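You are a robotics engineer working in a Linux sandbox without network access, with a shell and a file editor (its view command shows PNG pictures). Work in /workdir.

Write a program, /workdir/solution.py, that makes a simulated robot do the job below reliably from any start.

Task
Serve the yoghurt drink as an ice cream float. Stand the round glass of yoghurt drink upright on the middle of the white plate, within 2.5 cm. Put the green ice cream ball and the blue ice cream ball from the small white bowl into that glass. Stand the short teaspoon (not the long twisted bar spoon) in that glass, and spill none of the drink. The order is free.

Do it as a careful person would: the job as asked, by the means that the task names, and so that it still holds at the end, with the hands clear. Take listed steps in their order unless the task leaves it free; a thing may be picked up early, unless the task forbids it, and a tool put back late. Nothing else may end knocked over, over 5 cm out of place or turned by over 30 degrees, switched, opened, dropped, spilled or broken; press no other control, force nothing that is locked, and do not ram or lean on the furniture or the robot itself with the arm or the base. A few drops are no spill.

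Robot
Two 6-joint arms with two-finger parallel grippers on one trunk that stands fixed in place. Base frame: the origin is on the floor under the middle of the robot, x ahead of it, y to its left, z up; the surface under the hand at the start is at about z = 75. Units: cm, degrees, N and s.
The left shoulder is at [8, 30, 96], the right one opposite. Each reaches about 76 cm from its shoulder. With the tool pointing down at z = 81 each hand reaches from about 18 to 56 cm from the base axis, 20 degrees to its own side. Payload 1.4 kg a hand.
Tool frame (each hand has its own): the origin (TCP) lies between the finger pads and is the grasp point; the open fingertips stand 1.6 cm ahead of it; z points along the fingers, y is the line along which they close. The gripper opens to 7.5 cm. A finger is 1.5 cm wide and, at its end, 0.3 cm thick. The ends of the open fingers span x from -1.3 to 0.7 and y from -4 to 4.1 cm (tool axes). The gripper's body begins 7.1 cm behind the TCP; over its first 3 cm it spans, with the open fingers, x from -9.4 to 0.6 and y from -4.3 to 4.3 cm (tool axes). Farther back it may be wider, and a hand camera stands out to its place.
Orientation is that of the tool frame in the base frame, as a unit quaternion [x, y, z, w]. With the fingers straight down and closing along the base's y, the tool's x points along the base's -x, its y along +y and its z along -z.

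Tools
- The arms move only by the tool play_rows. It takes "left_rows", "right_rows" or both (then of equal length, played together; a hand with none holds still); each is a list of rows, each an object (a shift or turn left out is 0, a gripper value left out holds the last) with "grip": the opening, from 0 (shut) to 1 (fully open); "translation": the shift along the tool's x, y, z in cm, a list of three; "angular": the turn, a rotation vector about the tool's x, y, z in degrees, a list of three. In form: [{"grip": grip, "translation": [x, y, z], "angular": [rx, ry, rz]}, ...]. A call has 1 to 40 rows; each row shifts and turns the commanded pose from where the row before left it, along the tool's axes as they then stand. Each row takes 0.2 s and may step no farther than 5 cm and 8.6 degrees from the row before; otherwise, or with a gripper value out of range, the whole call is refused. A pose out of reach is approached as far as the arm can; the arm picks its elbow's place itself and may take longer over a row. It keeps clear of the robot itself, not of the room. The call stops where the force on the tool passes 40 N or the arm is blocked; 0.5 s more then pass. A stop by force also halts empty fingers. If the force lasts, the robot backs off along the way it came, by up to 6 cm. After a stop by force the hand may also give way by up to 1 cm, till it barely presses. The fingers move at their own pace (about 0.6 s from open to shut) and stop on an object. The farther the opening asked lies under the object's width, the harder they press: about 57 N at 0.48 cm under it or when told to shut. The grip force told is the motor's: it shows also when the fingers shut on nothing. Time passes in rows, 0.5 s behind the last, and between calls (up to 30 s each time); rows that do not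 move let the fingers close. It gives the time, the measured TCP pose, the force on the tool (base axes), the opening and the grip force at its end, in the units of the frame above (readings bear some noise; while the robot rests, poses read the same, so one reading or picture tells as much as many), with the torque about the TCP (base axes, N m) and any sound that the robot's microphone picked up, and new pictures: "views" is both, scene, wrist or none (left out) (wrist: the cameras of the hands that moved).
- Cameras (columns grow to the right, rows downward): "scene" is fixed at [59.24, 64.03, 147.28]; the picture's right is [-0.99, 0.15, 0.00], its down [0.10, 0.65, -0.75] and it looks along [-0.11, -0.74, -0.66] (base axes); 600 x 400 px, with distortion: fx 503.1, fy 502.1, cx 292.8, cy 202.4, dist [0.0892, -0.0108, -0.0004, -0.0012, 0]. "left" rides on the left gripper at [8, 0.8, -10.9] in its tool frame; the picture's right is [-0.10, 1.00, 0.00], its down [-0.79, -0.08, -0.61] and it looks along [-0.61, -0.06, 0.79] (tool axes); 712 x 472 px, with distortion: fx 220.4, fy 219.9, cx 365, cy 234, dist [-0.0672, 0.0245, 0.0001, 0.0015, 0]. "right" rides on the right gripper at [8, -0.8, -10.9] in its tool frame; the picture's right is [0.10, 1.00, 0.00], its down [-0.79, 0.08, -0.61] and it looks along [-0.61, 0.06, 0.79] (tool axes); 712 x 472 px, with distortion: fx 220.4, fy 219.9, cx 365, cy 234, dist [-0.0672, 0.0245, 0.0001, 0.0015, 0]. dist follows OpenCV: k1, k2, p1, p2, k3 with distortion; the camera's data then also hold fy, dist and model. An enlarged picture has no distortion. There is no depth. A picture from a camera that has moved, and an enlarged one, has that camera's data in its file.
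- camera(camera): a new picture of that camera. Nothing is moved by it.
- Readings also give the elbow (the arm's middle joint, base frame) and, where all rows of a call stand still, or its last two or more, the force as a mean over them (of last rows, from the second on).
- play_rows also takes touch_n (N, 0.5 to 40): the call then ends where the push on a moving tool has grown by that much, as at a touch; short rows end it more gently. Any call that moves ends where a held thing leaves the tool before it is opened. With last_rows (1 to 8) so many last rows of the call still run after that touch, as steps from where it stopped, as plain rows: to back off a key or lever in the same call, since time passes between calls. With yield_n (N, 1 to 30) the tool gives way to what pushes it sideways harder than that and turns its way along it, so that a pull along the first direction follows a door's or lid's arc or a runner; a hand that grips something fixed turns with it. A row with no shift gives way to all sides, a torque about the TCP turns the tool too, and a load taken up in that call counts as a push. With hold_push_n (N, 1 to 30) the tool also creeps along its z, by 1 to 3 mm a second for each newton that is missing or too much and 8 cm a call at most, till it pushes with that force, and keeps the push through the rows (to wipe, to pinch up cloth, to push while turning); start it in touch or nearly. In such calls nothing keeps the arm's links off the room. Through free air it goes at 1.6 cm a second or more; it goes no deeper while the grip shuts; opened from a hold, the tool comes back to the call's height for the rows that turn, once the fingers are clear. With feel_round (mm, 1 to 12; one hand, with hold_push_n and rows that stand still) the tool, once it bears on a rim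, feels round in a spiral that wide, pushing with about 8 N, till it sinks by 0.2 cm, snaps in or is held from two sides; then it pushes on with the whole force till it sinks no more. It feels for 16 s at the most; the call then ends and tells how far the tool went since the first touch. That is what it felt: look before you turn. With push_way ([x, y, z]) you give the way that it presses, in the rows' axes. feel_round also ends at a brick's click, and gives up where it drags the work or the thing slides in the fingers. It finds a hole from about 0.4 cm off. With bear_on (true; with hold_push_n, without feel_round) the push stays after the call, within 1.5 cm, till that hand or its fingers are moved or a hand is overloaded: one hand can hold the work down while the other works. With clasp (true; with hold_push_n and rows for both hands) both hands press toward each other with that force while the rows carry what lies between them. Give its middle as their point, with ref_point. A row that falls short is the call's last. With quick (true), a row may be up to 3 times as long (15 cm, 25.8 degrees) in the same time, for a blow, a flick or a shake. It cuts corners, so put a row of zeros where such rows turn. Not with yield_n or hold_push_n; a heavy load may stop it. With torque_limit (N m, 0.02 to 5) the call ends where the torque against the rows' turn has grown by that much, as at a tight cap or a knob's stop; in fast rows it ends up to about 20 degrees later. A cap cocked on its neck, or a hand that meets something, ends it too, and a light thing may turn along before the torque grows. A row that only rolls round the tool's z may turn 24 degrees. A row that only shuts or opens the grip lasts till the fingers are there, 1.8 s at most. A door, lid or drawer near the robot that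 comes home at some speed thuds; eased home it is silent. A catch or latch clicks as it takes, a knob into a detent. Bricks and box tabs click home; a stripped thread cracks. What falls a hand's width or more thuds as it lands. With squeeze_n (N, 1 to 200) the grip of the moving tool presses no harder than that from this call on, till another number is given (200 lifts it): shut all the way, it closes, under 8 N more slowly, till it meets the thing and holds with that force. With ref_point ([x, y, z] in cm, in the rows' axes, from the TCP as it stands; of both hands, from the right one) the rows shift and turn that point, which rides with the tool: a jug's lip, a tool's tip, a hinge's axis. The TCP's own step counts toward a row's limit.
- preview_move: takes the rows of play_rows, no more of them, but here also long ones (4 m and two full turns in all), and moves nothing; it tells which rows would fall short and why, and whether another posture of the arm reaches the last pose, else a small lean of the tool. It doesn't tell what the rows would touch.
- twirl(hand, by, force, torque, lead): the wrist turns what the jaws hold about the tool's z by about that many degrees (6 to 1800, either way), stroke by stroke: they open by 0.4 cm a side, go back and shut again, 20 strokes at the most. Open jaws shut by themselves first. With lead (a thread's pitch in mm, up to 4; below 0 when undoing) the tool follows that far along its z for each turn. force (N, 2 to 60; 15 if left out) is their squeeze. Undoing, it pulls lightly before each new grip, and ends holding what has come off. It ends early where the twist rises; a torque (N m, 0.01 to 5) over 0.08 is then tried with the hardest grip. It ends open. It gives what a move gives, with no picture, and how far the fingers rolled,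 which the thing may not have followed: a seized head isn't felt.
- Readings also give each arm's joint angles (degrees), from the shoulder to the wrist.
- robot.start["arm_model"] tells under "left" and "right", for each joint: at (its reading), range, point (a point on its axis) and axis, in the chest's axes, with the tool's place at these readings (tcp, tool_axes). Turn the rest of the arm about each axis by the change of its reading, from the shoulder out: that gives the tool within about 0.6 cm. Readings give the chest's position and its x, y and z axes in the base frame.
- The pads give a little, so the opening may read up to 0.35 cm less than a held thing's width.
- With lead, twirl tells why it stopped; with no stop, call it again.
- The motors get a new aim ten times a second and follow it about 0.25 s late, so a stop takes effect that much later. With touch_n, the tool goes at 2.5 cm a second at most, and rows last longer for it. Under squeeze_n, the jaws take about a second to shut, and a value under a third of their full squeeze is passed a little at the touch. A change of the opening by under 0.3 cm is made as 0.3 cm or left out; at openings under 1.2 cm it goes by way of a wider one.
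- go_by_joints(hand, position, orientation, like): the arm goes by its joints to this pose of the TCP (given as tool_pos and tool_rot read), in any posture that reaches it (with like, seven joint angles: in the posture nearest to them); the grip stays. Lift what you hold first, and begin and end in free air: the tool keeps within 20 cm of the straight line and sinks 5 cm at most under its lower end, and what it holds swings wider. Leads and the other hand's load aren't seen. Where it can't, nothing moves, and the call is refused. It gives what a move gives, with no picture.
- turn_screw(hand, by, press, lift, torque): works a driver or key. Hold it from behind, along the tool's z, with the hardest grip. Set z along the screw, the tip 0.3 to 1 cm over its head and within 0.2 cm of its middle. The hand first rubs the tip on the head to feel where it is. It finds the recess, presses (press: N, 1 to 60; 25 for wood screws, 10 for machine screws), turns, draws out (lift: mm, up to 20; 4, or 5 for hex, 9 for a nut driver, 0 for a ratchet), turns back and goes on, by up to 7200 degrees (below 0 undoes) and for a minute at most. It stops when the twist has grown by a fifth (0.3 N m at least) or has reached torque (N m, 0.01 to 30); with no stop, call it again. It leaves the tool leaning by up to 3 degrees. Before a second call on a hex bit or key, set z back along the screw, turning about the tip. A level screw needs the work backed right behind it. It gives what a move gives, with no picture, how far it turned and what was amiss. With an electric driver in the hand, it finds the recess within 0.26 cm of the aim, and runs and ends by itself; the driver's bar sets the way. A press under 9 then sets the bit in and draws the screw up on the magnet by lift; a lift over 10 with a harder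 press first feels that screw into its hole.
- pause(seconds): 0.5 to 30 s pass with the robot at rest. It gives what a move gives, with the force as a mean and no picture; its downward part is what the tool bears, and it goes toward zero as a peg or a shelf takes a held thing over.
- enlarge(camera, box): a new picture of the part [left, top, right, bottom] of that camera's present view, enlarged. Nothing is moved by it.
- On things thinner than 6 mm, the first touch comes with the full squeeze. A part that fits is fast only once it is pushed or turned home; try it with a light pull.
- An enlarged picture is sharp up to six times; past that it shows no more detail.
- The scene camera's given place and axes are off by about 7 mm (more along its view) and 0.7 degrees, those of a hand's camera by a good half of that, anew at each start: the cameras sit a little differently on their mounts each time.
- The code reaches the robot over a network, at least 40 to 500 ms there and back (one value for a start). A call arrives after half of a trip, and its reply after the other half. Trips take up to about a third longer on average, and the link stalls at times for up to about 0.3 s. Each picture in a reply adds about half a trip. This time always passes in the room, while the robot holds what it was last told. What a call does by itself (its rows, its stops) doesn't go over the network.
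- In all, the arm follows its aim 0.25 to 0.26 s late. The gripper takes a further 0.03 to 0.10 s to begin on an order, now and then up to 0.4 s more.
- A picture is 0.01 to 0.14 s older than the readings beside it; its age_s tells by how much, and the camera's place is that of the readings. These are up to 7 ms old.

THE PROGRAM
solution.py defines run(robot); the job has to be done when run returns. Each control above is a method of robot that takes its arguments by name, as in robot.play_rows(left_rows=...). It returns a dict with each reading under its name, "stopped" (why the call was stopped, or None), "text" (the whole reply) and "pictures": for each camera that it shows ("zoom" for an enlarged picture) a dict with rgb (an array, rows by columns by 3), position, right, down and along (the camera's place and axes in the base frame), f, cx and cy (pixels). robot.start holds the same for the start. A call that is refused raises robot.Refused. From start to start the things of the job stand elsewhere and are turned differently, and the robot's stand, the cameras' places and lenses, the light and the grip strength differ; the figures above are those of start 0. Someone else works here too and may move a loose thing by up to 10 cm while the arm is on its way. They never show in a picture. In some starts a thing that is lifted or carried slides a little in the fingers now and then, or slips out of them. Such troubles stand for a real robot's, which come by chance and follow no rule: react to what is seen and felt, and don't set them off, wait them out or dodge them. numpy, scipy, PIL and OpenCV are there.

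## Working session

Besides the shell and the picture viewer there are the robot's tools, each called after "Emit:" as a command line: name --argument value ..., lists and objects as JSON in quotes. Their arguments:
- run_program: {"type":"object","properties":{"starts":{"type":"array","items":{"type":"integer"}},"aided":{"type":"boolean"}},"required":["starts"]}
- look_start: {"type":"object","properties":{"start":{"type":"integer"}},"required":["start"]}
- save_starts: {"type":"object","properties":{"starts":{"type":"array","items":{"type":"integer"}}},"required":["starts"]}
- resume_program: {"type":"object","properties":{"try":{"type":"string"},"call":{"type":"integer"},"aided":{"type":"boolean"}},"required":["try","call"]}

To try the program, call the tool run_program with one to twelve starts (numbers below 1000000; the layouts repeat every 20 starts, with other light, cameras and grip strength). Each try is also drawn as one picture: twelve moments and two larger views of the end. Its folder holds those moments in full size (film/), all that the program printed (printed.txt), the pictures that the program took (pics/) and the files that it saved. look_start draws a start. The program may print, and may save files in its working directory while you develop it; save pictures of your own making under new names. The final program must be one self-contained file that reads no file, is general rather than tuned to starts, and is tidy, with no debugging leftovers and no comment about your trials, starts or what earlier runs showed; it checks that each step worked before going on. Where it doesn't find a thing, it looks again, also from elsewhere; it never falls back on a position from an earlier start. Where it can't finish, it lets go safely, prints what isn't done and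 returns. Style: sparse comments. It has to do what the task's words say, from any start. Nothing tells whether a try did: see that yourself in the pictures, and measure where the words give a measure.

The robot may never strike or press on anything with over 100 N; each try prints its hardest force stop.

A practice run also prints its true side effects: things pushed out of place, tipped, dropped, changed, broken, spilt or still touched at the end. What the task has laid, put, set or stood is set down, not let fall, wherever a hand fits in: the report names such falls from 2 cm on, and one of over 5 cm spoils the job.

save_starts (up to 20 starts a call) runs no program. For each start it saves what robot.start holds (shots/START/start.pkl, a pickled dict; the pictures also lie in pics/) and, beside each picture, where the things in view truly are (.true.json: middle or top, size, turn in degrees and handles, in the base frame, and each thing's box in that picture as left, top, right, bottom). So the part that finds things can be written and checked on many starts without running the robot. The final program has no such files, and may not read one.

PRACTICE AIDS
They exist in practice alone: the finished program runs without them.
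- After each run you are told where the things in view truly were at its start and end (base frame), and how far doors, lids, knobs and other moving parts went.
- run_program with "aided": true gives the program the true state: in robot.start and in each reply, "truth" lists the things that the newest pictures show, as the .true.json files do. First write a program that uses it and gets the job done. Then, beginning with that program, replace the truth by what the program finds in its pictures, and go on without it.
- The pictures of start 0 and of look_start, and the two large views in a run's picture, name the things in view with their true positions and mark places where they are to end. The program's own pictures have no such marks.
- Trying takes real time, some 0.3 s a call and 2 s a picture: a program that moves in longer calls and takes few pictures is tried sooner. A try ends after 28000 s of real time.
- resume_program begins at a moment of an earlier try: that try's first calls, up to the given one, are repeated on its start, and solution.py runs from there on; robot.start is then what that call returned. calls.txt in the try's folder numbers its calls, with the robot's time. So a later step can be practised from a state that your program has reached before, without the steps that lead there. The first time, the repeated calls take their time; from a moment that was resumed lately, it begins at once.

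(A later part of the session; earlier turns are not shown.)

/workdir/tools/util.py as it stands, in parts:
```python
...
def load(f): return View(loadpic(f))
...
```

```bash
cd /workdir && cat -n src/find.py | sed -n 1,220p
```

```text
     1	
     2	TABLE = 75.0
     3	PLATFORM = np.array([[-30, -43, 0], [16, 43, 84]])
     4	PLATE_R, PLATE_H, PLATE_FLOOR = 8.42, 1.9, 0.6
     5	BOWL_R, BOWL_H, BOWL_FLOOR = 5.8, 4.6, 0.5
     6	BALLS, BALL_R, BALL_IN_HAND = ('green', 'blue'), 1.2, np.array([-0.1, 0, 0.9])
     7	GLASS_Z = np.array([0, 0.3, 0.8, 1.5, 2.2, 3, 4, 5, 6, 7, 8, 8.8])
     8	GLASS_R = np.array([2.66, 3.22, 3.6, 3.88, 3.99, 4.03, 4.0, 3.88, 3.68, 3.45, 3.22, 3.08])
     9	RIM_R, RIM_H, DRINK_R, DRINK_H = 3.1, 9.05, 3.8, 3.2
    10	SPOON_L = 14.0
    11	
    12	
    13	def channels(rgb):
    14	    """Log brightness, yellowness and greenness."""
    15	    r, g, b = np.log(rgb.astype(np.float32) + 12).transpose(2, 0, 1)
    16	    return np.dstack([(r + g + b) / 3, (r + g) / 2 - b, g - (r + b) / 2])
    17	
    18	
    19	def tinge(colour, d):
    20	    """How far a difference in those channels looks like a ball's colour: 0 to 1."""
    21	    cold, warm = d[..., 2] - d[..., 1] / 2, d[..., 1] + 2 * d[..., 2] / 3
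    22	    return (np.minimum(cold / 0.06, warm / 0.2) if colour == 'green' else np.minimum(cold / 0.15, -d[..., 1] / 0.15)).clip(0, 1)
    23	
    24	
    25	def blur(img, sigma):
    26	    return cv2.GaussianBlur(img, (0, 0), sigma)
    27	
    28	
    29	def correlate(img, kernel):
    30	    return cv2.filter2D(img.astype(np.float32), -1, kernel.astype(np.float32), borderType=cv2.BORDER_CONSTANT)
    31	
    32	
    33	class Plan:
    34	    """A picture resampled onto level planes; rows run along x, columns along y."""
    35	
    36	    def __init__(self, view, xs=(12, 90), ys=(-55, 60), cell=0.2):
    37	        self.view, self.cell = view, cell
    38	        self.x, self.y = np.arange(*xs, cell), np.arange(*ys, cell)
    39	        self.source = channels(view.rgb)
    40	        centre = np.array([self.x.mean(), self.y.mean(), TABLE])
    41	        per_cell = view.K[0, 0] * cell / np.linalg.norm(centre - view.p)
    42	        if per_cell > 1.5:
    43	            self.source = blur(self.source, 0.4 * per_cell)
    44	
    45	    @classmethod
    46	    def around(cls, view, centre, reach, cell):
    47	        return cls(view, (centre[0] - reach, centre[0] + reach), (centre[1] - reach, centre[1] + reach), cell)
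    48	
    49	    def distance(self, centre):
    50	        return np.hypot(self.x[:, None] - centre[0], self.y - centre[1])
    51	
    52	    def points(self, z):
    53	        return np.stack(np.broadcast_arrays(self.x[:, None], self.y[None], z), -1)
    54	
    55	    def covered(self, z):
    56	        """How far each place lies behind the edge of the robot's platform, as the camera sees it."""
    57	        pts, eye = self.points(z), self.view.p
    58	        overhead = pts + (eye - pts) * np.clip((PLATFORM[1, 2] - z) / (eye[2] - z), 0, 1)
    59	        return np.minimum(PLATFORM[1, 0] - np.minimum(pts[..., 0] + 1, overhead[..., 0]), PLATFORM[1, 1] - np.abs(overhead[..., 1]))
    60	
    61	    def layer(self, z):
    62	        pts = self.points(z)
    63	        px = self.view.project(pts).astype(np.float32)
    64	        img = cv2.remap(self.source, px[..., 0], px[..., 1], cv2.INTER_LINEAR, borderMode=cv2.BORDER_REPLICATE)
    65	        return img, self.view.sees(pts, 2) & (self.covered(z) < 0)
    66	
    67	    def offsets(self, reach):
    68	        a = np.arange(-np.ceil(reach / self.cell), np.ceil(reach / self.cell) + 1) * self.cell
    69	        return np.meshgrid(a, a, indexing='ij')
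    70	
    71	    def ring(self, z, radius, floor=0.012):
    72	        """How well the edges round each place follow a level circle: 1 at most."""
    73	        img, seen = self.layer(z)
    74	        g = blur(img[..., 0], 0.8)
    75	        gx, gy = cv2.Sobel(g, -1, 0, 1) / 8, cv2.Sobel(g, -1, 1, 0) / 8
    76	        norm = seen / (blur(gx * gx + gy * gy, 1.0) + floor ** 2)
    77	        dx, dy = self.offsets(radius + 1)
    78	        k = np.exp(-0.5 * ((np.hypot(dx, dy) - radius) / (0.8 * self.cell)) ** 2)
    79	        k, a = k / k.sum(), 2 * np.arctan2(dy, dx)
    80	        return correlate((gx * gx - gy * gy) * norm, k * np.cos(a)) + correlate(2 * gx * gy * norm, k * np.sin(a))
    81	
    82	    def disc(self, img, outer, inner=-1.0):
    83	        r = np.hypot(*self.offsets(outer))
    84	        k = (r <= outer) & (r > inner)
    85	        return correlate(img, k / k.sum())
    86	
    87	    def peaks(self, score, count=3, apart=4.0):
    88	        score, out = score.copy(), []
    89	        for _ in range(count):
    90	            i, j = np.unravel_index(score.argmax(), score.shape)
    91	            out.append((float(score[i, j]), np.array([self.x[i], self.y[j]])))
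    92	            score[self.distance(out[-1][1]) < apart] = -np.inf
    93	        return out
    94	
    95	    def table_colour(self):
    96	        img, seen = self.layer(TABLE)
    97	        return np.median(img[seen] if seen.any() else self.source.reshape(-1, 3), axis=0)
    98	
    99	    def plate(self):
   100	        return self.ring(TABLE + PLATE_H, PLATE_R)
   101	
   102	    def bowl(self):
   103	        img, _ = self.layer(TABLE + BOWL_H)
   104	        return self.ring(TABLE + BOWL_H, BOWL_R - 0.1) * np.minimum(self.disc(self.plain(img), BOWL_R - 0.8) / 0.3, 1)
   105	
   106	    def glass(self, foot=TABLE):
   107	        ref = self.table_colour()
   108	        img, seen = self.layer(foot + DRINK_H)
   109	        d = img - ref
   110	        drink = np.clip(np.maximum(d[..., 1] / 0.2, (img[..., 0] - 5.35) / 0.1), 0, 1) * (d[..., 0] > -0.3) * (d[..., 1] < 0.6) * seen
   111	        fill = self.disc(drink, DRINK_R - 0.5)
   112	        return fill * (self.ring(foot + RIM_H, RIM_R) + self.ring(foot + DRINK_H, DRINK_R)).clip(0)
   113	
   114	    def plain(self, img):
   115	        """How much each place looks like bare counter or white china."""
   116	        d = img - self.table_colour()
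   117	        gx, gy = np.gradient(blur(img[..., 0], 0.2 / self.cell), self.cell)
   118	        odd = (d[..., 0] / 0.7) ** 4 + (d[..., 1] / 0.16) ** 2 + (d[..., 2] / 0.08) ** 2 + (gx * gx + gy * gy) / 0.35 ** 2
   119	        return np.exp(-odd)
   120	
   121	    def tint(self, colour, z):
   122	        img, seen = self.layer(z)
   123	        return tinge(colour, img - self.table_colour()) * seen
   124	
   125	    def ball(self, colour, z):
   126	        img, tint = self.layer(z)[0], self.tint(colour, z)
   127	        spot = self.disc(tint, BALL_R - 0.2) - 1.5 * self.disc(tint, BALL_R + 1.6, BALL_R + 0.7)
   128	        return spot * np.minimum(self.disc(self.plain(img), BALL_R + 3, BALL_R + 0.7) / 0.5, 1)
   129	
   130	    def median(self, img, reach):
   131	        scale, offset = np.array([40, 80, 80]), np.array([0, 128, 128])
   132	        levels = (img * scale + offset).round().clip(0, 255).astype(np.uint8)
   133	        return (cv2.medianBlur(levels, 2 * int(reach / self.cell) + 1) - offset) / scale
   134	
   135	    def marks(self, img, fine):
   136	        """How far each place stands out, and how plain it is. With fine, shadows and dishes count as background."""
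   137	        if fine:
   138	            mark = np.tanh(((img - self.median(img, 0.8)) ** 2).sum(-1) / 0.11 ** 2)
   139	            return mark, 1 - mark
   140	        ground = np.where([True, False, False], self.median(img, 3.5), self.table_colour())
   141	        mark = np.tanh(((img - ground) ** 2).sum(-1) / 0.2 ** 2)
   142	        for score, centre in self.peaks(self.plate(), 1):
   143	            if score > 0.6:
   144	                mark *= np.where(np.abs(self.distance(centre) - PLATE_R) < 1.0, 0.5, 1)
   145	        return mark, self.plain(img)
   146	
   147	    def spoons(self, where, z=TABLE, fine=False, headings=None):
   148	        """The likeliest teaspoons, each as score, middle and way from handle to bowl. A part may lie under the platform.
   149	
   150	        With headings, the spoon is one that has already been told from the bar spoon.
   151	        """
   152	        (img, seen), depth = self.layer(z + 0.7), self.covered(z + 0.7)
   153	        mark, plain = self.marks(img, fine)
   154	        mark = mark * self.view.sees(self.points(z + 0.7), 2) * (depth < 1.2)
   155	        under, clear = depth > -0.5, seen & (depth < -2)
   156	        metal, plain = np.where(under, 0.55, mark), plain * clear
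   157	        dx, dy = self.offsets(SPOON_L / 2 + 3)
   158	        best, heading = np.full(seen.shape, -1.0), np.zeros(seen.shape)
   159	
   160	        def mean(img, part):
   161	            return correlate(img, part / part.sum())
   162	        for h in np.radians(range(0, 360, 6) if headings is None else headings):
   163	            u, v = dx * np.cos(h) + dy * np.sin(h), dy * np.cos(h) - dx * np.sin(h)
   164	            oval, off, handle = np.hypot((u - 4.8) / 2.15, v / 1.45), np.abs(v), (u > -6.6) & (u < 1.8)
   165	            neck, grip = mean(metal, handle & (u > -2) & (off < 0.22)), mean(metal, handle & (u < -2) & (off < 0.3))
   166	            flank = np.maximum(*(mean(mark, handle & (side * v > 0.8) & (side * v < 1.6)) for side in (1, -1)))
   167	            beyond = np.maximum(*(mean(mark, (side * u > 7.7) & (side * u < 10) & (off < 0.4)) for side in (1, -1)))
   168	            cup = mean(metal, oval < 0.9) - mean(mark, (oval > 1.3) & (oval < 1.8))
   169	            around = (np.abs(u) < 9.5) & (off < 3.5) & (oval > 1.5) & ((off > 1.3) | (u < -8))
   170	            score = cup.clip(0) ** 0.4 * ((neck - flank).clip(0) * (grip - flank).clip(0) * (grip - 0.7 * beyond).clip(0)) ** 0.2
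   171	            score *= np.minimum((mean(plain, around) + 0.05) / (0.75 * mean(clear, around) + 0.07), 1)
   172	            score *= (4 - 5 * mean(under, (np.abs(u) < 7) & (off < 0.3))).clip(0, 1) * (1 - 0.2 * mean(under, oval < 0.9))
   173	            heading[score > best], best = h, np.maximum(best, score)
   174	        for score, xy in self.peaks(best * where, 3, 6.0):
   175	            h = heading.flat[self.distance(xy).argmin()]
   176	            way = np.array([np.cos(h), np.sin(h), 0])
   177	            if headings is not None or not self.long_stem(mark, xy + 4.8 * way[:2], h):
   178	                yield score, np.r_[xy, z], way
   179	
   180	    def long_stem(self, mark, scoop, heading):
   181	        """Whether the stem runs on past where a teaspoon's would end."""
   182	        angle = heading + np.radians(np.linspace(-12, 12, 33))[:, None, None]
   183	        back, aside = np.arange(3, 17, 0.25)[:, None], np.array([-0.9, 0, 0.9])
   184	        x, y = scoop[0] - back * np.cos(angle) - aside * np.sin(angle), scoop[1] - back * np.sin(angle) + aside * np.cos(angle)
   185	        across = map_coordinates(mark, [(x - self.x[0]) / self.cell, (y - self.y[0]) / self.cell], order=1)
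   186	        ridge = across[..., 1] - across[..., ::2].max(-1)
   187	        ridge = ridge[ridge.sum(1).argmax()]
   188	        return ridge[back[:, 0] > 13].mean() > max(0.4 * ridge[back[:, 0] < 11].mean(), 0.1)
```

```bash
cd /workdir && python3 - <<'E'
import json,glob,numpy as np
for s in range(20):
    things={}
    for f in glob.glob(f'shots/{s}/**/*.true.json',recursive=True):
        for t in json.load(open(f))['things']: things[t['name']]=t
    if not things: continue
    P=np.array(things['side plate']['centre'][:2]); S=np.array(things['teaspoon']['centre'][:2]) if 'teaspoon' in things else P
    out=[]
    for n,t in things.items():
        if t['foot_top_z'][1]>86 and n!='round glass':
            c=np.array(t['centre'][:2])
            dp,ds=np.linalg.norm(c-P),np.linalg.norm(c-S)
            if min(dp,ds)<48: out.append(f"{n[:10]}({t['foot_top_z'][1]-75:.0f}) p{dp:.0f} s{ds:.0f}")
    print(s,P,S,'d',round(np.linalg.norm(P-S)),'|',', '.join(sorted(set(out))))
E
```

```text
0 [34.6  2.8] [36.2 20.2] d 17 | paper stra(21) p56 s39, tall glass(15) p43 s26Traceback (most recent call last):
  File "<stdin>", line 10, in <module>
KeyError: 'foot_top_z'
```

```bash
cd /workdir && python3 - <<'E'
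import json,glob,numpy as np
for s in range(20):
    things={}
    for k in (s,s+20,s+40):
      for f in glob.glob(f'shots/{k}/**/*.true.json',recursive=True):
        for t in json.load(open(f))['things']: things[t['name']]=t
    if not things: continue
    P=np.array(things['side plate']['centre'][:2]); S=np.array(things['teaspoon']['centre'][:2]) if 'teaspoon' in things else P
    out=[]
    for n,t in things.items():
        top=t['foot_top_z'][1] if 'foot_top_z' in t else (t['centre'][2]+t['size'][2]/2 if 'centre' in t and 'size' in t else 0)
        if top>86 and n!='round glass':
            c=np.array(t['centre'][:2])
            dp,ds=np.linalg.norm(c-P),np.linalg.norm(c-S)
            if min(dp,ds)<52: out.append(f"{n[:10]}({top-75:.0f}) p{dp:.0f} s{ds:.0f}")
    print(s,P,S,'d',round(np.linalg.norm(P-S)),'|',', '.join(sorted(set(out))))
E
```

```text
0 [34.6  2.8] [36.2 20.2] d 17 | paper stra(21) p55 s38, tall glass(15) p43 s26
1 [39.3 -7.4] [40.9  9.7] d 17 | paper stra(21) p60 s43, tall glass(15) p48 s30
2 [26.8 -4.8] [42.2 17.7] d 27 | paper stra(21) p65 s41, tall glass(15) p53 s27
3 [37.  -3.1] [33.9 23.6] d 27 | paper stra(21) p60 s36, tall glass(15) p50 s26
4 [44.4 -6. ] [25.3 13.3] d 27 | paper stra(21) p65 s48, tall glass(15) p51 s37
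5 [47.7 -2.7] [31.4 21.7] d 29 | paper stra(21) p62 s38, tall glass(15) p48 s26
6 [25.7  3.1] [36.7 25.5] d 25 | 
7 [41.7 -7. ] [43.7 13.6] d 21 | paper stra(21) p63 s43, tall glass(15) p53 s32
8 [ 31.1 -16.3] [29.4 15.6] d 32 | paper stra(21) p64 s34, tall glass(15) p53 s24
9 [46.5 14.2] [24.7 15.3] d 22 | paper stra(21) p61 s47, tall glass(15) p48 s38
10 [25.4  2.5] [44.6 27.1] d 31 | 
11 [ 34. -10.] [21.8 -1.6] d 15 | tall glass(15) p51 s47
12 [26.4  7.6] [33.2 24.2] d 18 | 
13 [33.   7.6] [38.5 32. ] d 25 | 
14 [27.4 -4.3] [24.2 15.3] d 20 | paper stra(21) p59 s42, tall glass(15) p47 s32
15 [37.6  4.3] [29.4 31.4] d 28 | 
16 [41.2  2.1] [27.1 23.3] d 25 | paper stra(21) p61 s42, tall glass(15) p48 s32
17 [31.   3.1] [31.3 25.1] d 22 | paper stra(21) p65 s44, tall glass(15) p54 s32
18 [34. -5.] [44.1 17.1] d 24 | paper stra(21) p64 s42, tall glass(15) p51 s28
19 [25.7 -0.1] [46.3  7.4] d 22 | paper stra(21) p60 s52, tall glass(15) p49 s38
```

```bash
cd /workdir && ls runs | tail -25; for s in 0 1 17; do echo "== $s"; grep -v '^ *$' runs/063_start$s/printed.txt | cut -c1-110 | uniq -c | head -30; done; cat tools/lg.sh
```

```text
061_start179
061_start180
061_start181
061_start182
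061_start183
061_start189
062_start112
062_start115
062_start121
062_start123
062_start127
062_start140
062_start141
062_start155
062_start159
062_start182
063_start0
063_start1
063_start11
063_start17
063_start18
063_start2
063_start6
063_start8
064_start184
== 0
      1 the glass is not there yet: the right arm halted: stopped in row 8 (right hand): the held thing left the tool;
      2 the teaspoon is not there yet: TEST drop, lost its load
      1 trying again: the teaspoon is not where it was
      1 trying again: the teaspoon is out of reach
      3 trying again: the teaspoon is not where it was
      1 trying again: the teaspoon is out of reach
      2 trying again: the teaspoon is not where it was
      1 not done: the teaspoon is not seen in the glass
      1 [483 1757s] spent {'play_rows': (298, 2416), 'camera': (178, 571), 'pause': (1, 27), 'enlarge': (6, 15)} 4506
== 1
      1 the teaspoon is not there yet: TEST drop, lost its load
      1 trying again: the teaspoon was missed
      2 trying again: the teaspoon is out of reach
      1 trying again: the teaspoon was missed
      1 the teaspoon is not there yet: TEST drop, lost its load
      1 [481 1428s] spent {'play_rows': (337, 2005), 'camera': (137, 304), 'enlarge': (7, 16)} 3457
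== 17
      2 the teaspoon is not there yet: TEST drop, lost its load
      1 trying again: the teaspoon is not where it was
      3 trying again: the teaspoon was not found
      1 not done: the teaspoon is not seen in the glass
      1 [301 1022s] spent {'play_rows': (173, 1295), 'camera': (113, 349), 'enlarge': (15, 31)} 2643
#!/bin/bash
# lg.sh run from to [all]
f=runs/$1/moves.txt
awk -v a=$2 -v b=$3 -v all=$4 '{n=-1; if ($1==".") n=$2; else {n=$1; gsub(/\[/,"",n)}; n=n+0; if (n>=a && n<=b && (all=="all" || $1!=".")) print}' $f | sed -e 's/; the commanded pose is now the measured one.*//' -e 's/  */ /g' | cut -c1-${W:-190}
```

```bash
cd /workdir && W=130 tools/lg.sh 063_start0 150 330 | grep -E 'spoon|trouble|place' | head -70; echo; W=130 tools/lg.sh 063_start17 100 300 | grep -E 'spoon|trouble|place' | head -60
```

```text
[150 295s] afloat [0.12, 0.0] ['glass', 'spoon']
[153 300s] fit spoon [32.61 -2.82 76.42] 120 score 0.52 d=[0.31 0.48 1.52] 1 tcp [26.63 4.52 93.23]
[155 311s] fit spoon [32.78 -3.19 75.9 ] 120 score 0.55 d=[0.48 0.11 1. ] 1 tcp [30.19 0.25 93.24]
[157 321s] fit spoon [32.96 -3.08 75.94] 120 score 0.45 d=[0.66 0.22 1.04] 1 tcp [31.04 2.73 92.95]
[159 334s] fit spoon [32.59 -3.22 75.92] 120 score 0.52 d=[0.29 0.08 1.02] 1 tcp [30.7 0.02 93.39]
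[161 343s] fit spoon [36.26 2. 75.73] 114 score 0.35 d=[3.96 5.3 0.83] -5 tcp [34.77 6.74 92.96]
[164 360s] guess spoon False 0.39 [ 15.2 -32.6] d=[-17.1 -29.3]
[164 360s] guess spoon False 0.36 [ 15.2 -43. ] d=[-17.1 -39.7]
[166 369s] guess spoon False 0.36 [15. 23.6] d=[-17.3 26.9]
[167 369s] guess spoon True 0.41 [ 61.4 -39.2] d=[ 29.1 -35.9]
[167 369s] guess spoon True 0.28 [ 31.8 -22.4] d=[ -0.5 -19.1]
[169 385s] guess spoon False 0.46 [ 15.6 -12.6] d=[-16.7 -9.3]
[169 385s] guess spoon False 0.44 [ 17.8 -21.2] d=[-14.5 -17.9]
[170 385s] guess spoon True 0.37 [41.8 38.4] d=[ 9.5 41.7]
[170 385s] guess spoon True 0.33 [15.4 21.4] d=[-16.9 24.7]
[172 401s] guess spoon False 0.38 [ 15.2 -32.6] d=[-17.1 -29.3]
[172 401s] guess spoon False 0.35 [ 15.2 -43. ] d=[-17.1 -39.7]
[173 401s] guess spoon True 0.36 [17. 19.8] d=[-15.3 23.1]
[173 401s] guess spoon True 0.31 [17. -1.8] d=[-15.3 1.5]
[176 423s] guess spoon False 0.34 [ 15.4 -33. ] d=[-16.9 -29.7]
[177 423s] guess spoon True 0.39 [53.4 53. ] d=[21.1 56.3]
[177 423s] guess spoon True 0.37 [31.6 -1.6] d=[-0.7 1.7]
[179 440s] guess spoon False 0.34 [ 15.4 -32.8] d=[-16.9 -29.5]
[180 440s] guess spoon True 0.48 [31.4 -4.4] d=[-0.9 -1.1]
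[180 440s] guess spoon True 0.4 [60.6 28.8] d=[28.3 32.1]
[182 458s] guess spoon False 0.33 [ 15.4 -33. ] d=[-16.9 -29.7]
[183 458s] guess spoon True 0.4 [39.4 35.6] d=[ 7.1 38.9]
[183 458s] guess spoon True 0.35 [32. -5.8] d=[-0.3 -2.5]
[187 486s] fit spoon [15.49 -3.65 75. ] 84 score 0.29 d=[-16.81 -0.35 0.1 ] -35 tcp [ 18.49 -3. 101.55]
[189 498s] fit spoon [ 15.44 -34.38 75. ] -84 score 0.32 d=[-16.86 -31.08 0.1 ] 157 tcp [ 20.7 -11.87 101.77]
[196 528s] fit spoon [32.09 -3.96 75.59] 122 score 0.38 d=[-0.21 -0.66 0.69] 4 tcp [36.55 -9.1 87.06]
[196 528s] spoon plan right (2.2, -5.5, -24, -1, 0, False)
[196 528s] place ((array([24.09, -3.96, 75. ]), array([-0.54, 0.84, 0. ])), 4)
[198 534s] fit spoon [32.33 -4.08 75.64] 122 score 0.47 d=[ 0.03 -0.78 0.74] 4 tcp [35.79 -9.72 79.74]
[204 544s] spoon touch [0.11 0.04 0.44]
[222 570s] fit spoon [25.96 -4.59 75. ] 108 score 0.67 d=[ 0.26 -1.89 0.4 ] -7 tcp [23.72 -7.56 93.35]
[226 584s] fit spoon [25.71 -3.34 75. ] 113 score 0.76 d=[ 0.01 -0.64 0.4 ] -2 tcp [27.59 -8.21 86.89]
[226 584s] spoon plan right (2.2, -3.9, 20, 1, 0, True)
[226 584s] place None
[228 588s] fit spoon [25.79 -3.01 75. ] 112 score 0.73 d=[ 0.09 -0.31 0.4 ] -3 tcp [27.91 -7.01 80.68]
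[235 598s] spoon touch [-0.1 -0.01 0.05]
[239 613s] trouble TEST drop, lost its load
[241 615s] afloat [0.0, 0.0] ['glass', 'spoon']
[244 620s] afloat [0.0, 0.0] ['glass', 'spoon']
[247 627s] afloat [0.0, 0.0] ['glass', 'spoon']
[250 631s] fit spoon [28. 3.93 76.05] -72 score 0.68 d=[ 0.1 -1.17 0.95] -7 tcp [29.28 -3.27 94. ]
[257 654s] fit spoon [28.21 5.45 76.19] -67 score 0.35 d=[0.31 0.35 1.09] -2 tcp [25.98 10.35 85.86]
[257 654s] trouble the teaspoon is not where it was
[260 660s] fit spoon [33.59 -1.86 76.32] 138 score 0.56 d=[ 5.69 -6.96 1.22] -157 tcp [25.71 6.94 93.18]
[262 667s] trouble the teaspoon is out of reach
[264 673s] fit spoon [33.56 -1.43 76.06] 138 score 0.37 d=[ 5.66 -6.53 0.96] -157 tcp [31.31 0.68 92.96]
[266 686s] fit spoon [27.97 5.61 76.11] -72 score 0.61 d=[0.07 0.51 1.01] -7 tcp [30.65 2.41 92.97]
[268 694s] fit spoon [28.02 5.58 76.32] -72 score 0.56 d=[0.12 0.48 1.22] -7 tcp [25.77 8.35 93.19]
[270 700s] fit spoon [33.8 1.73 75.93] 162 score 0.35 d=[ 5.9 -3.37 0.83] -133 tcp [34.31 6.6 93.33]
[273 718s] guess spoon False 0.39 [ 15.2 -32.6] d=[-12.7 -37.7]
[273 718s] guess spoon False 0.36 [ 15.2 -43. ] d=[-12.7 -48.1]
[275 729s] guess spoon False 0.38 [15. 23.6] d=[-12.9 18.5]
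[276 729s] guess spoon True 0.41 [ 61.4 -39. ] d=[ 33.5 -44.1]
[276 729s] guess spoon True 0.29 [40.6 36.6] d=[12.7 31.5]
[278 746s] guess spoon False 0.4 [ 15.4 -12.4] d=[-12.5 -17.5]
[278 746s] guess spoon False 0.4 [ 17.8 -22.4] d=[-10.1 -27.5]
[279 746s] guess spoon True 0.36 [41.8 38.4] d=[13.9 33.3]
[279 746s] guess spoon True 0.33 [15.4 20.6] d=[-12.5 15.5]
[281 764s] guess spoon False 0.39 [ 15.2 -32.6] d=[-12.7 -37.7]
[281 764s] guess spoon False 0.36 [ 15.2 -43. ] d=[-12.7 -48.1]
[282 764s] guess spoon True 0.37 [17. 20.] d=[-10.9 14.9]
[282 764s] guess spoon True 0.31 [17. -6.] d=[-10.9 -11.1]
[285 788s] guess spoon False 0.34 [ 15.4 -32.8] d=[-12.5 -37.9]
[286 788s] guess spoon True 0.39 [26.8 7.2] d=[-1.1 2.1]
[286 788s] guess spoon True 0.35 [53.2 53.4] d=[25.3 48.3]

[111 204s] fit spoon [44.15 20.55 75. ] 84 score 0.81 d=[ 0.75 -1.55 0.3 ] -2 tcp [39.95 22.17 93.36]
[115 215s] fit spoon [42.65 20.67 75. ] 86 score 0.73 d=[-0.75 -1.43 0.3 ] 0 tcp [43.89 16.48 87.12]
[115 215s] spoon plan left (2.2, -3.9, 25, 1, 0, True)
[115 215s] place None
[117 218s] fit spoon [42.72 20.87 75. ] 86 score 0.73 d=[-0.68 -1.23 0.3 ] 0 tcp [42.58 16.7 80.47]
[127 229s] spoon touch [ 0.02 0.04 -0.84]
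[131 242s] trouble TEST drop, lost its load
[133 244s] afloat [0.0, 0.0] ['glass', 'spoon']
[136 248s] afloat [0.01, 0.0] ['glass', 'spoon']
[139 252s] afloat [0.08, 0.0] ['glass', 'spoon']
[142 257s] fit spoon [37.61 1.56 77.08] 132 score 0.4 d=[-0.09 -2.54 2.28] -9 tcp [29.91 10.22 93.48]
[144 269s] fit spoon [37.02 2.15 77.02] 132 score 0.34 d=[-0.68 -1.95 2.22] -9 tcp [27.34 1.8 93.67]
[146 283s] fit spoon [37.05 2.44 76.82] 138 score 0.49 d=[-0.65 -1.66 2.02] -3 tcp [31.5 5.28 93.6 ]
[148 296s] fit spoon [37.08 3.04 76.74] 138 score 0.39 d=[-0.62 -1.06 1.94] -3 tcp [34.22 4.78 93.67]
[151 308s] guess spoon False 0.35 [ 15.2 -46.2] d=[-22.5 -50.3]
[153 318s] guess spoon False 0.36 [ 15. -47.] d=[-22.7 -51.1]
[153 318s] guess spoon False 0.35 [15.2 -0.8] d=[-22.5 -4.9]
[154 318s] guess spoon True 0.38 [39.4 -1. ] d=[ 1.7 -5.1]
[154 318s] guess spoon True 0.3 [ 34.2 -15.2] d=[ -3.5 -19.3]
[156 336s] guess spoon False 0.36 [15.2 13.4] d=[-22.5 9.3]
[157 336s] guess spoon True 0.3 [ 15.4 -24.8] d=[-22.3 -28.9]
[157 336s] guess spoon True 0.3 [ 15.4 -36.6] d=[-22.3 -40.7]
[159 353s] guess spoon False 0.35 [ 15.2 -46.2] d=[-22.5 -50.3]
[160 353s] guess spoon True 0.33 [ 35. -14.8] d=[ -2.7 -18.9]
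[160 353s] guess spoon True 0.31 [ 17. -32.8] d=[-20.7 -36.9]
[163 375s] guess spoon False 0.36 [ 15.2 -46.2] d=[-22.5 -50.3]
[164 375s] guess spoon True 0.39 [58.2 56.4] d=[20.5 52.3]
[166 390s] guess spoon False 0.34 [ 21.8 -46.2] d=[-15.9 -50.3]
[167 390s] guess spoon True 0.35 [ 15.4 -21. ] d=[-22.3 -25.1]
[167 390s] guess spoon True 0.34 [15.2 53.4] d=[-22.5 49.3]
[169 406s] guess spoon False 0.35 [ 15.2 -45.8] d=[-22.5 -49.9]
[170 406s] guess spoon True 0.48 [17.4 23. ] d=[-20.3 18.9]
[179 448s] fit spoon [38.56 2.68 77.04] 136 score 0.39 d=[ 0.86 -1.42 2.24] -6 tcp [42.07 -2.44 86.61]
[179 448s] spoon plan right (2.2, -5.5, -24, -1, 0, False)
[179 448s] place ((array([50.56, -1.32, 75. ]), array([-0.1, 1. , 0. ])), 4)
[181 454s] fit spoon [38.47 2.88 76.69] 140 score 0.35 d=[ 0.77 -1.22 1.89] -2 tcp [43.6 -1.86 80.16]
[181 454s] trouble the teaspoon is not where it was
[184 462s] fit spoon [34.02 3.2 76.83] -132 score 0.26 d=[-3.68 -0.9 2.03] 87 tcp [36.07 -0.03 93.14]
[186 475s] fit spoon [37.97 3.26 76.87] 138 score 0.4 d=[ 0.27 -0.84 2.07] -3 tcp [32.75 -1.08 93.28]
[188 487s] fit spoon [34.1 2.65 76.85] -138 score 0.23 d=[-3.6 -1.45 2.05] 81 tcp [35.34 0.63 93.78]
[190 496s] fit spoon [37.04 4.38 77.06] 138 score 0.32 d=[-0.66 0.28 2.26] -3 tcp [28.53 2.62 93.2 ]
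[193 513s] guess spoon False 0.33 [ 15. -47.] d=[-22.7 -51.1]
[195 523s] guess spoon False 0.34 [ 15.2 -46.2] d=[-22.5 -50.3]
[196 523s] guess spoon True 0.36 [39.6 -1.2] d=[ 1.9 -5.3]
[196 523s] guess spoon True 0.29 [42.8 45.2] d=[ 5.1 41.1]
[198 541s] guess spoon False 0.36 [15.4 13.2] d=[-22.3 9.1]
[199 541s] guess spoon True 0.35 [ 36.6 -38.6] d=[ -1.1 -42.7]
[199 541s] guess spoon True 0.3 [ 15.4 -45. ] d=[-22.3 -49.1]
[201 558s] guess spoon False 0.34 [ 15. -47.] d=[-22.7 -51.1]
[202 558s] guess spoon True 0.31 [ 17. -33.6] d=[-20.7 -37.7]
[202 558s] guess spoon True 0.31 [ 17. -43.] d=[-20.7 -47.1]
[205 580s] guess spoon False 0.34 [ 15.2 -46.2] d=[-22.5 -50.3]
[206 580s] guess spoon True 0.38 [58. 56.4] d=[20.3 52.3]
[208 598s] guess spoon False 0.32 [ 22. -46.4] d=[-15.7 -50.5]
[209 598s] guess spoon True 0.34 [ 15.4 -21.2] d=[-22.3 -25.3]
[209 598s] guess spoon True 0.33 [ 15.4 -11.6] d=[-22.3 -15.7]
[211 614s] guess spoon False 0.35 [ 15.2 -46. ] d=[-22.5 -50.1]
[212 614s] guess spoon True 0.51 [17.4 23.4] d=[-20.3 19.3]
[212 614s] guess spoon True 0.46 [16.8 30.4] d=[-20.9 26.3]
[214 632s] fit spoon [15.4 11.53 75. ] -84 score 0.35 d=[-22.3 7.43 0.2 ] 135 tcp [ 19.92 12.2 102.16]
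```

```bash
cd /workdir && cat src/dev.py; cat -n src/see.py; cat /tmp/mk.sh
```

```text
import time, pickle
np.set_printoptions(precision=2, suppress=True, linewidth=200)
TRUTH, SPY, FITS = {}, [], []
NAMES = {'plate': 'side plate', 'bowl': 'small bowl', 'glass': 'round glass', 'spoon': 'teaspoon', 'green': 'green ice cream ball', 'blue': 'blue ice cream ball'}
MOVES = open('moves.txt', 'w')


class Spy:
    def __init__(self, robot):
        self.robot, self.start, self.Refused, self.n, self.t, self.spent = robot, robot.start, robot.Refused, 0, 0, {}
        self.t0 = time.time()
        self.note(robot.start)
        SPY.append(self)

    def note(self, r):
        for t in r.get('truth', []):
            TRUTH[t['name']] = t
        self.t = r.get('time', self.t)
        return r

    def __getattr__(self, name):
        def call(**kw):
            t0 = time.time()
            r = self.note(getattr(self.robot, name)(**kw))
            self.n += 1
            a = self.spent.setdefault(name, [0, 0]); a[0] += 1; a[1] += time.time() - t0
            return r
        return call

    def done(self):
        log('spent', {k: (v[0], round(v[1])) for k, v in self.spent.items()}, round(time.time() - self.t0))


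def log(*a):
    line = f'[{SPY[0].n} {SPY[0].t:.0f}s] ' + ' '.join(str(x) for x in a)
    MOVES.write(line + '\n'); MOVES.flush()
    if a[0] in ('spent',):
        print(line)


def rel(name, p):
    t = TRUTH.get(NAMES[name])
    if not t:
        return ''
    c = np.array(t['centre'], float)
    if name not in ('green', 'blue'):
        c[2] = t['foot_top_z'][0]
    return 'd=' + str(np.array(p) - c[:len(p)])


def log_truth(name):
    t = TRUTH.get(NAMES[name])
    if t:
        log('   TRUE', name, t['centre'], 'yaw', t['yaw'], 'tilt', t['tilt'], t['foot_top_z'])


def log_move(arm, r, p, R, n):
    extra = [l[:160] for l in r['text'].split('\n') if not l.startswith(('time', 'left_', 'right_', 'chest')) and 'allow a turn' not in l]
    MOVES.write(f"    . {SPY[0].n} {arm.side[0]} n={n} p={arm.p} lag={arm.p - p} {np.degrees(logrot(arm.R @ R.T)).round(1)} F={r[arm.side + '_wrist_force']} w={arm.width} {r[arm.side + '_finger_force']} {r['stopped'] or ''} {extra or ''}\n")


def keep(look, **kw):
    FITS.append(dict(n=SPY[0].n, tcp=look.tcp, tool=look.tool, p=look.p, R=look.R, width=look.width, open=np.packbits(look.open), shape=look.open.shape, truth={k: TRUTH.get(v) for k, v in NAMES.items()}, **kw))
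    pickle.dump(FITS, open('fits.pkl', 'wb'))


def log_fit(look, name, foot, tilt, score, value=None):
    log('fit', name, foot, 'tilt', np.degrees(tilt).round(1), 'score', round(score, 2), '' if value is None else round(value, 2), rel(name, foot), 'tcp', look.tcp)
    keep(look, name=name, foot=foot, tilt=tilt, score=score, px=look.debug[0][0][look.debug[0][3]])


def log_spoon(look, c, h, score):
    t = TRUTH.get('teaspoon')
    log('fit spoon', c, round(h), 'score', round(score, 2), rel('spoon', c), round((h - t['yaw'] + 180) % 360 - 180) if t else '', 'tcp', look.tcp)
    keep(look, name='spoon', foot=c, tilt=(0, 0), heading=h, score=score, px=look.project(spoon_points(c + 0.7 * UP, rotvec(np.radians(h) * UP)[:, 0])))


def log_clutter(room):
    pickle.dump(room.clutter, open(f'clutter{SPY[0].n}.pkl', 'wb'))
     1	
     2	
     3	ANY, DARK, YELLOW = (0.0, 0.0, 0.0), (1.0, 0.0, 0.0), (0.0, -1.5, 0.0)
     4	FINGER_EDGE = np.array([[.65, 1.85, -4], [.65, .68, -1.1], [.65, .22, 1.5], [.65, .13, 1.6], [.65, 0, 1.6], [-.6, 0, 1.6], [-1.7, 0, .4]])
     5	FINGER_HULL = np.array([[.65, 0, 1.6], [.65, .25, 1.6], [-.6, 0, 1.6], [.65, 2.7, -6.1], [-7, 0, -6.1], [-7, 2.7, -6.1], [.65, 0, -7.1]])
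     6	BODY_HULL = np.array([[x, y, z] for x in (0.7, -9.4) for y in (-4.6, 4.6) for z in (-6.6, -10)] + [[-3, y, -15] for y in (-4, 4)])
     7	
     8	
     9	def circle(z, r, count, sign=ANY):
    10	    a = 2 * np.pi * (np.arange(count) + 0.5) / count
    11	    out = np.c_[np.cos(a), np.sin(a), 0 * a]
    12	    return np.hstack([out * r + z * UP, np.cross(UP, out), out, np.tile(sign, (count, 1)), np.ones((count, 1))])
    13	
    14	
    15	def contour(eye, z, inset, sign):
    16	    """Where the line of sight grazes the glass."""
    17	    r = np.interp(z, GLASS_Z, GLASS_R) - inset
    18	    slope = (np.interp(z + 0.2, GLASS_Z, GLASS_R) - np.interp(z - 0.2, GLASS_Z, GLASS_R)) / 0.4
    19	    c = (r + slope * (eye[2] - z)) / np.hypot(*eye[:2])
    20	    rows = []
    21	    for side in (1, -1):
    22	        a = np.arctan2(eye[1], eye[0]) + side * np.arccos(c.clip(-1, 1))
    23	        pts, normal = np.c_[r * np.cos(a), r * np.sin(a), z], np.c_[np.cos(a), np.sin(a), -slope]
    24	        rows.append(np.c_[pts, unit(np.cross(normal, pts - eye)), unit(normal), np.tile(sign, (len(z), 1)), np.abs(c) < 0.98])
    25	    return np.vstack(rows)
    26	
    27	
    28	# An outline's rows hold: place, tangent, outward direction, the step expected there, and whether it shows.
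    29	def glass_outline(eye):
    30	    level = circle(DRINK_H, DRINK_R, 72)
    31	    level[level[:, 6:8] @ eye[:2] < DRINK_R, 9:12] = YELLOW
    32	    return np.vstack([level, circle(RIM_H, RIM_R - 0.15, 32), circle(RIM_H, RIM_R + 0.15, 40),
    33	                      contour(eye, 0.55 + 2.5 * np.linspace(0, 1, 24) ** 1.5, 0.08, YELLOW),
    34	                      contour(eye, np.linspace(3.6, 8.6, 16), 0.03, ANY)])
    35	
    36	
    37	def plate_outline(eye):
    38	    return np.vstack([circle(PLATE_H, PLATE_R, 200), circle(PLATE_H - 0.6, PLATE_R - 0.9, 60)])
    39	
    40	
    41	def bowl_outline(eye):
    42	    return np.vstack([circle(BOWL_H, BOWL_R, 100), circle(BOWL_H, BOWL_R - 0.3, 100), circle(BOWL_FLOOR, 3.3, 40)])
    43	
    44	
    45	def ball_outline(colour):
    46	    def outline(eye):
    47	        rows = circle(0, BALL_R - 0.07, 60, (0, -1, -1.5) if colour == 'green' else (0, 1.5, 0))
    48	        facing = Rot.align_vectors([unit(eye)], [UP])[0].as_matrix()
    49	        rows[:, :9] = (rows[:, :9].reshape(-1, 3, 3) @ facing.T).reshape(-1, 9)
    50	        return rows
    51	    return outline
    52	
    53	
    54	def scoop_outline(axis, side):
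    55	    """The rim of the teaspoon's bowl, round its middle."""
    56	    rows = circle(0, 1, 70)
    57	    u, v = rows[:, :2].T
    58	    pts = np.outer(2.15 * u, axis) + np.outer(1.4 * v * (1 - 0.12 * u), side)
    59	    rows[:, :9] = np.c_[pts, unit(np.roll(pts, -1, 0) - np.roll(pts, 1, 0)), unit(pts)]
    60	    return lambda eye: rows
    61	
    62	
    63	class Look(View):
    64	    """A hand camera's picture, with the tool's pose and the part of it that the hand leaves open."""
    65	
    66	    def __init__(self, pic, mount, width):
    67	        super().__init__(pic)
    68	        self.tool = self.R @ mount['R'].T
    69	        self.tcp, self.width = self.p - self.tool @ mount['p'], width
    70	        self.remount(mount['error'])
    71	        self.blurs = {}
    72	        cover = np.zeros(self.rgb.shape[:2], np.uint8)
    73	        for hull in ((FINGER_HULL + [0, width / 2, 0]), (FINGER_HULL + [0, width / 2, 0]) * [1, -1, 1], BODY_HULL):
    74	            cv2.fillConvexPoly(cover, cv2.convexHull(self.project(self.tcp + hull @ self.tool.T).astype(np.int32)), 1)
    75	        self.open = cv2.dilate(cover, np.ones((7, 7), np.uint8)) == 0
    76	
    77	    def smoothed(self, sigma):
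    78	        if sigma not in self.blurs:
    79	            self.blurs[sigma] = blur(linear(self.rgb), sigma)
    80	        return self.blurs[sigma]
    81	
    82	    def hiding(self, pts):
    83	        look = copy.copy(self)
    84	        cover = cv2.fillConvexPoly(np.zeros(self.open.shape, np.uint8), cv2.convexHull(self.project(pts).clip(-2000, 2000).astype(np.int32)), 1)
    85	        look.open = self.open & (cover == 0)
    86	        return look
    87	
    88	    def remount(self, error):
    89	        self.p, self.R = self.p + self.tool @ error[:3], self.R @ rotvec([0, 0, error[3]])
    90	        return self
    91	
    92	    def tilted(self, tilt):
    93	        look, turn = copy.copy(self), rotvec([*tilt, 0])
    94	        look.p, look.R, look.tool = self.tcp + turn @ (self.p - self.tcp), turn @ self.R, turn @ self.tool
    95	        return look
    96	
    97	    def mount_error(self):
    98	        """How the camera sits off its mount, from where the fingers show."""
    99	        steps = [np.linspace(a, b, max(2, int(np.linalg.norm(b - a) / 0.12)), endpoint=False) for a, b in zip(FINGER_EDGE, FINGER_EDGE[1:])]
   100	        edge = np.vstack(steps) + [0, self.width / 2, 0]
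   101	        mid, along = (edge[1:] + edge[:-1]) / 2, unit(edge[1:] - edge[:-1])
   102	        pts, tangent = (np.vstack([a, a * [1, -1, 1]]) @ self.tool.T for a in (mid, along))
   103	        side = np.repeat([1, -1], len(mid))[:, None]
   104	
   105	        def outline(x):
   106	            look = copy.copy(self).remount(x)
   107	            px = look.project(self.tcp + pts)
   108	            t = unit(look.project(self.tcp + pts + 0.02 * tangent) - px)
   109	            return px, np.c_[-t[:, 1], t[:, 0]] * side, np.tile(DARK, (len(px), 1)), np.ones(len(px), bool)
   110	        shifts = np.array(list(itertools.product((-0.45, 0, 0.45), (-0.3, 0, 0.3), (-0.8, 0, 0.8)))) @ self.R.T @ self.tool
   111	        spread = np.array([0.4, 0.4, 0.5, 0.01])
   112	        return max((fit_outline(self, outline, np.r_[shift, 0], np.zeros(4), spread, (14, 10, 6, 4, 3), floor=0.028) for shift in shifts),
   113	                   key=lambda fit: fit[1])
   114	
   115	    def seeds(self, shape, mean, spread, count):
   116	        """The likeliest of many random poses, by the edges near their outlines."""
   117	        x = mean + spread * np.random.default_rng(0).normal(size=(count, 5))
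   118	        rows = shape(self.tilted(mean[3:]).p - mean[:3])
   119	        rows = rows[rows[:, 12] > 0][::3]
   120	        turn = rotvec(np.c_[x[:, 3:], np.zeros(count)])
   121	        pts = self.tcp + (x[:, None, :3] + rows[:, :3] - self.tcp) @ turn
   122	        px, seen = self.project(pts), self.sees(pts, 3)
   123	        t = unit(self.project(pts + 0.02 * rows[:, 3:6]) - px + 1e-9)
   124	        normal = np.stack([t[..., 1], -t[..., 0]], -1)
   125	        normal *= np.sign(((self.project(pts + 0.02 * rows[:, 6:9]) - px) * normal).sum(-1))[..., None]
   126	        gy, gx = np.gradient(self.smoothed(1.0)[..., 0])
   127	        norm = 1 / (blur(gx * gx + gy * gy, 3.0) + 0.006 ** 2)
   128	        lines = blur(np.dstack([(gx * gx - gy * gy) * norm, 2 * gx * gy * norm]), 2.5)
   129	        down, across = (sample(g, px) for g in np.gradient(self.smoothed(3.0), axis=(0, 1)))
   130	        nx, ny = normal[..., 0], normal[..., 1]
   131	        c, s = np.moveaxis(sample(lines, px), -1, 0)
   132	        step = ((across * nx[..., None] + down * ny[..., None]) * rows[:, 9:12]).sum(-1)
   133	        hit = np.where(rows[:, 9:12].any(axis=1), np.tanh(step / 0.018), c * (nx * nx - ny * ny) + s * 2 * nx * ny)
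   134	        score = (hit * seen).sum(1) / (seen.sum(1) + 0.25 * len(rows)) - 0.004 * (((x - mean) / spread) ** 2).sum(1)
   135	        return x[np.argsort(-score)[:5]]
   136	
   137	    def measure(self, shape, foot, reach, tilt=(0, 0), height=0.8, lean=4.0):
   138	        """Fits a round thing near foot, and the hand's unread tilt with it. Gives foot, tilt and the fit's score."""
   139	        mean = np.r_[foot, tilt]
   140	        spread = np.array([reach, reach, height, np.radians(lean), np.radians(lean)])
   141	
   142	        def outline(x):
   143	            look = self.tilted(x[3:])
   144	            rows = shape(look.p - x[:3])
   145	            pts = rows[:, :3] + x[:3]
   146	            return *trace(look, pts, rows[:, 3:6], rows[:, 6:9]), rows[:, 9:12], look.sees(pts, 4) & (rows[:, 12] > 0)
   147	        fits = [fit_outline(self, outline, x, mean, spread, (12, 8, 5, 3, 2.5)) for x in self.seeds(shape, mean, spread, int(3000 + 700 * reach ** 2))]
   148	        x, score = max(((x, score - 0.01 * max((((x - mean) / spread) ** 2).sum() - 6, 0)) for x, score in fits), key=lambda fit: fit[1])
   149	        self.debug = outline(x), fits  #D
   150	        return x[:3], x[3:], score
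   151	
   152	    def afloat(self, colour, foot):
   153	        """How clearly a ball shows on the drink."""
   154	        plan = Plan.around(self, foot, 14, 0.1)
   155	        return float(plan.disc(plan.tint(colour, foot[2] + DRINK_H + 0.4), 0.7)[plan.distance(foot) < 2.9].max())
   156	
   157	    def in_hand(self, colour):
   158	        """Whether a ball shows between the fingertips; a highlight may bleach most of it."""
   159	        disc = np.vstack([circle(0, radius, count)[:, :3] for radius, count in ((0.35, 6), (0.65, 12), (0.9, 18))])
   160	        img, px = channels(self.rgb), self.project(self.tcp + self.tool @ BALL_IN_HAND + disc @ self.R.T)
   161	        return np.percentile(tinge(colour, sample(blur(img, 1.5), px[None]) - np.median(img[self.open], axis=0)), 75) > 0.35
   162	
   163	    def handle(self, foot):
   164	        """How clearly an unbroken rod, other than the glass's rim, runs from the drink up past the rim."""
   165	        a, b, r, s = np.random.default_rng(0).uniform(size=(4, 12000))
   166	        low, high = (np.c_[radius * np.cos(2 * np.pi * angle), radius * np.sin(2 * np.pi * angle), 0 * angle + z]
   167	                     for angle, radius, z in ((a, 2.3 * np.sqrt(r), DRINK_H), (b, 2.2 + s, RIM_H)))
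   168	        pts = foot + low[:, None] + (high - low)[:, None] * np.linspace(0.3, 1.55, 39)[:, None]
   169	        scale = self.K[0, 0] / np.linalg.norm(foot + 7 * UP - self.p)
   170	        px, img, ridge = self.project(pts), self.smoothed(max(0.7, 0.05 * scale)), 0
   171	        run = px[:, -1] - px[:, 0]
   172	        normal = scale * unit(run)[:, None, ::-1] * [1, -1]
   173	        for aside, width in itertools.product((-0.06, 0, 0.06), (0.16, 0.36)):
   174	            left, middle, right = (sample(img, px + (aside + k * width) * normal) for k in (-1, 0, 1))
   175	            ridge = np.maximum(ridge, np.sqrt(((middle - left) * (middle - right)).sum(-1).clip(0)) / np.maximum(middle[..., 0], 0.5))
   176	        radius = np.linalg.norm((self.on_plane(px, foot[2] + RIM_H) - foot)[..., :2], axis=-1)
   177	        on_rim, sticks_out = np.abs(radius - RIM_R) < 0.4, (radius[:, -1] > RIM_R + 1.2) & (np.linalg.norm(run, axis=1) > 4.5 * scale)
   178	        faintest = np.sort(np.where(on_rim, 1, ridge * self.sees(pts, 6)), axis=1)[:, 3]
   179	        return float((faintest * (on_rim.mean(1) < 0.4) * sticks_out).max())
#!/bin/bash
cd /workdir/src; cat base.py find.py fit.py see.py arm.py room.py job.py | grep -v '#D$' > /tmp/w/sol.py
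```

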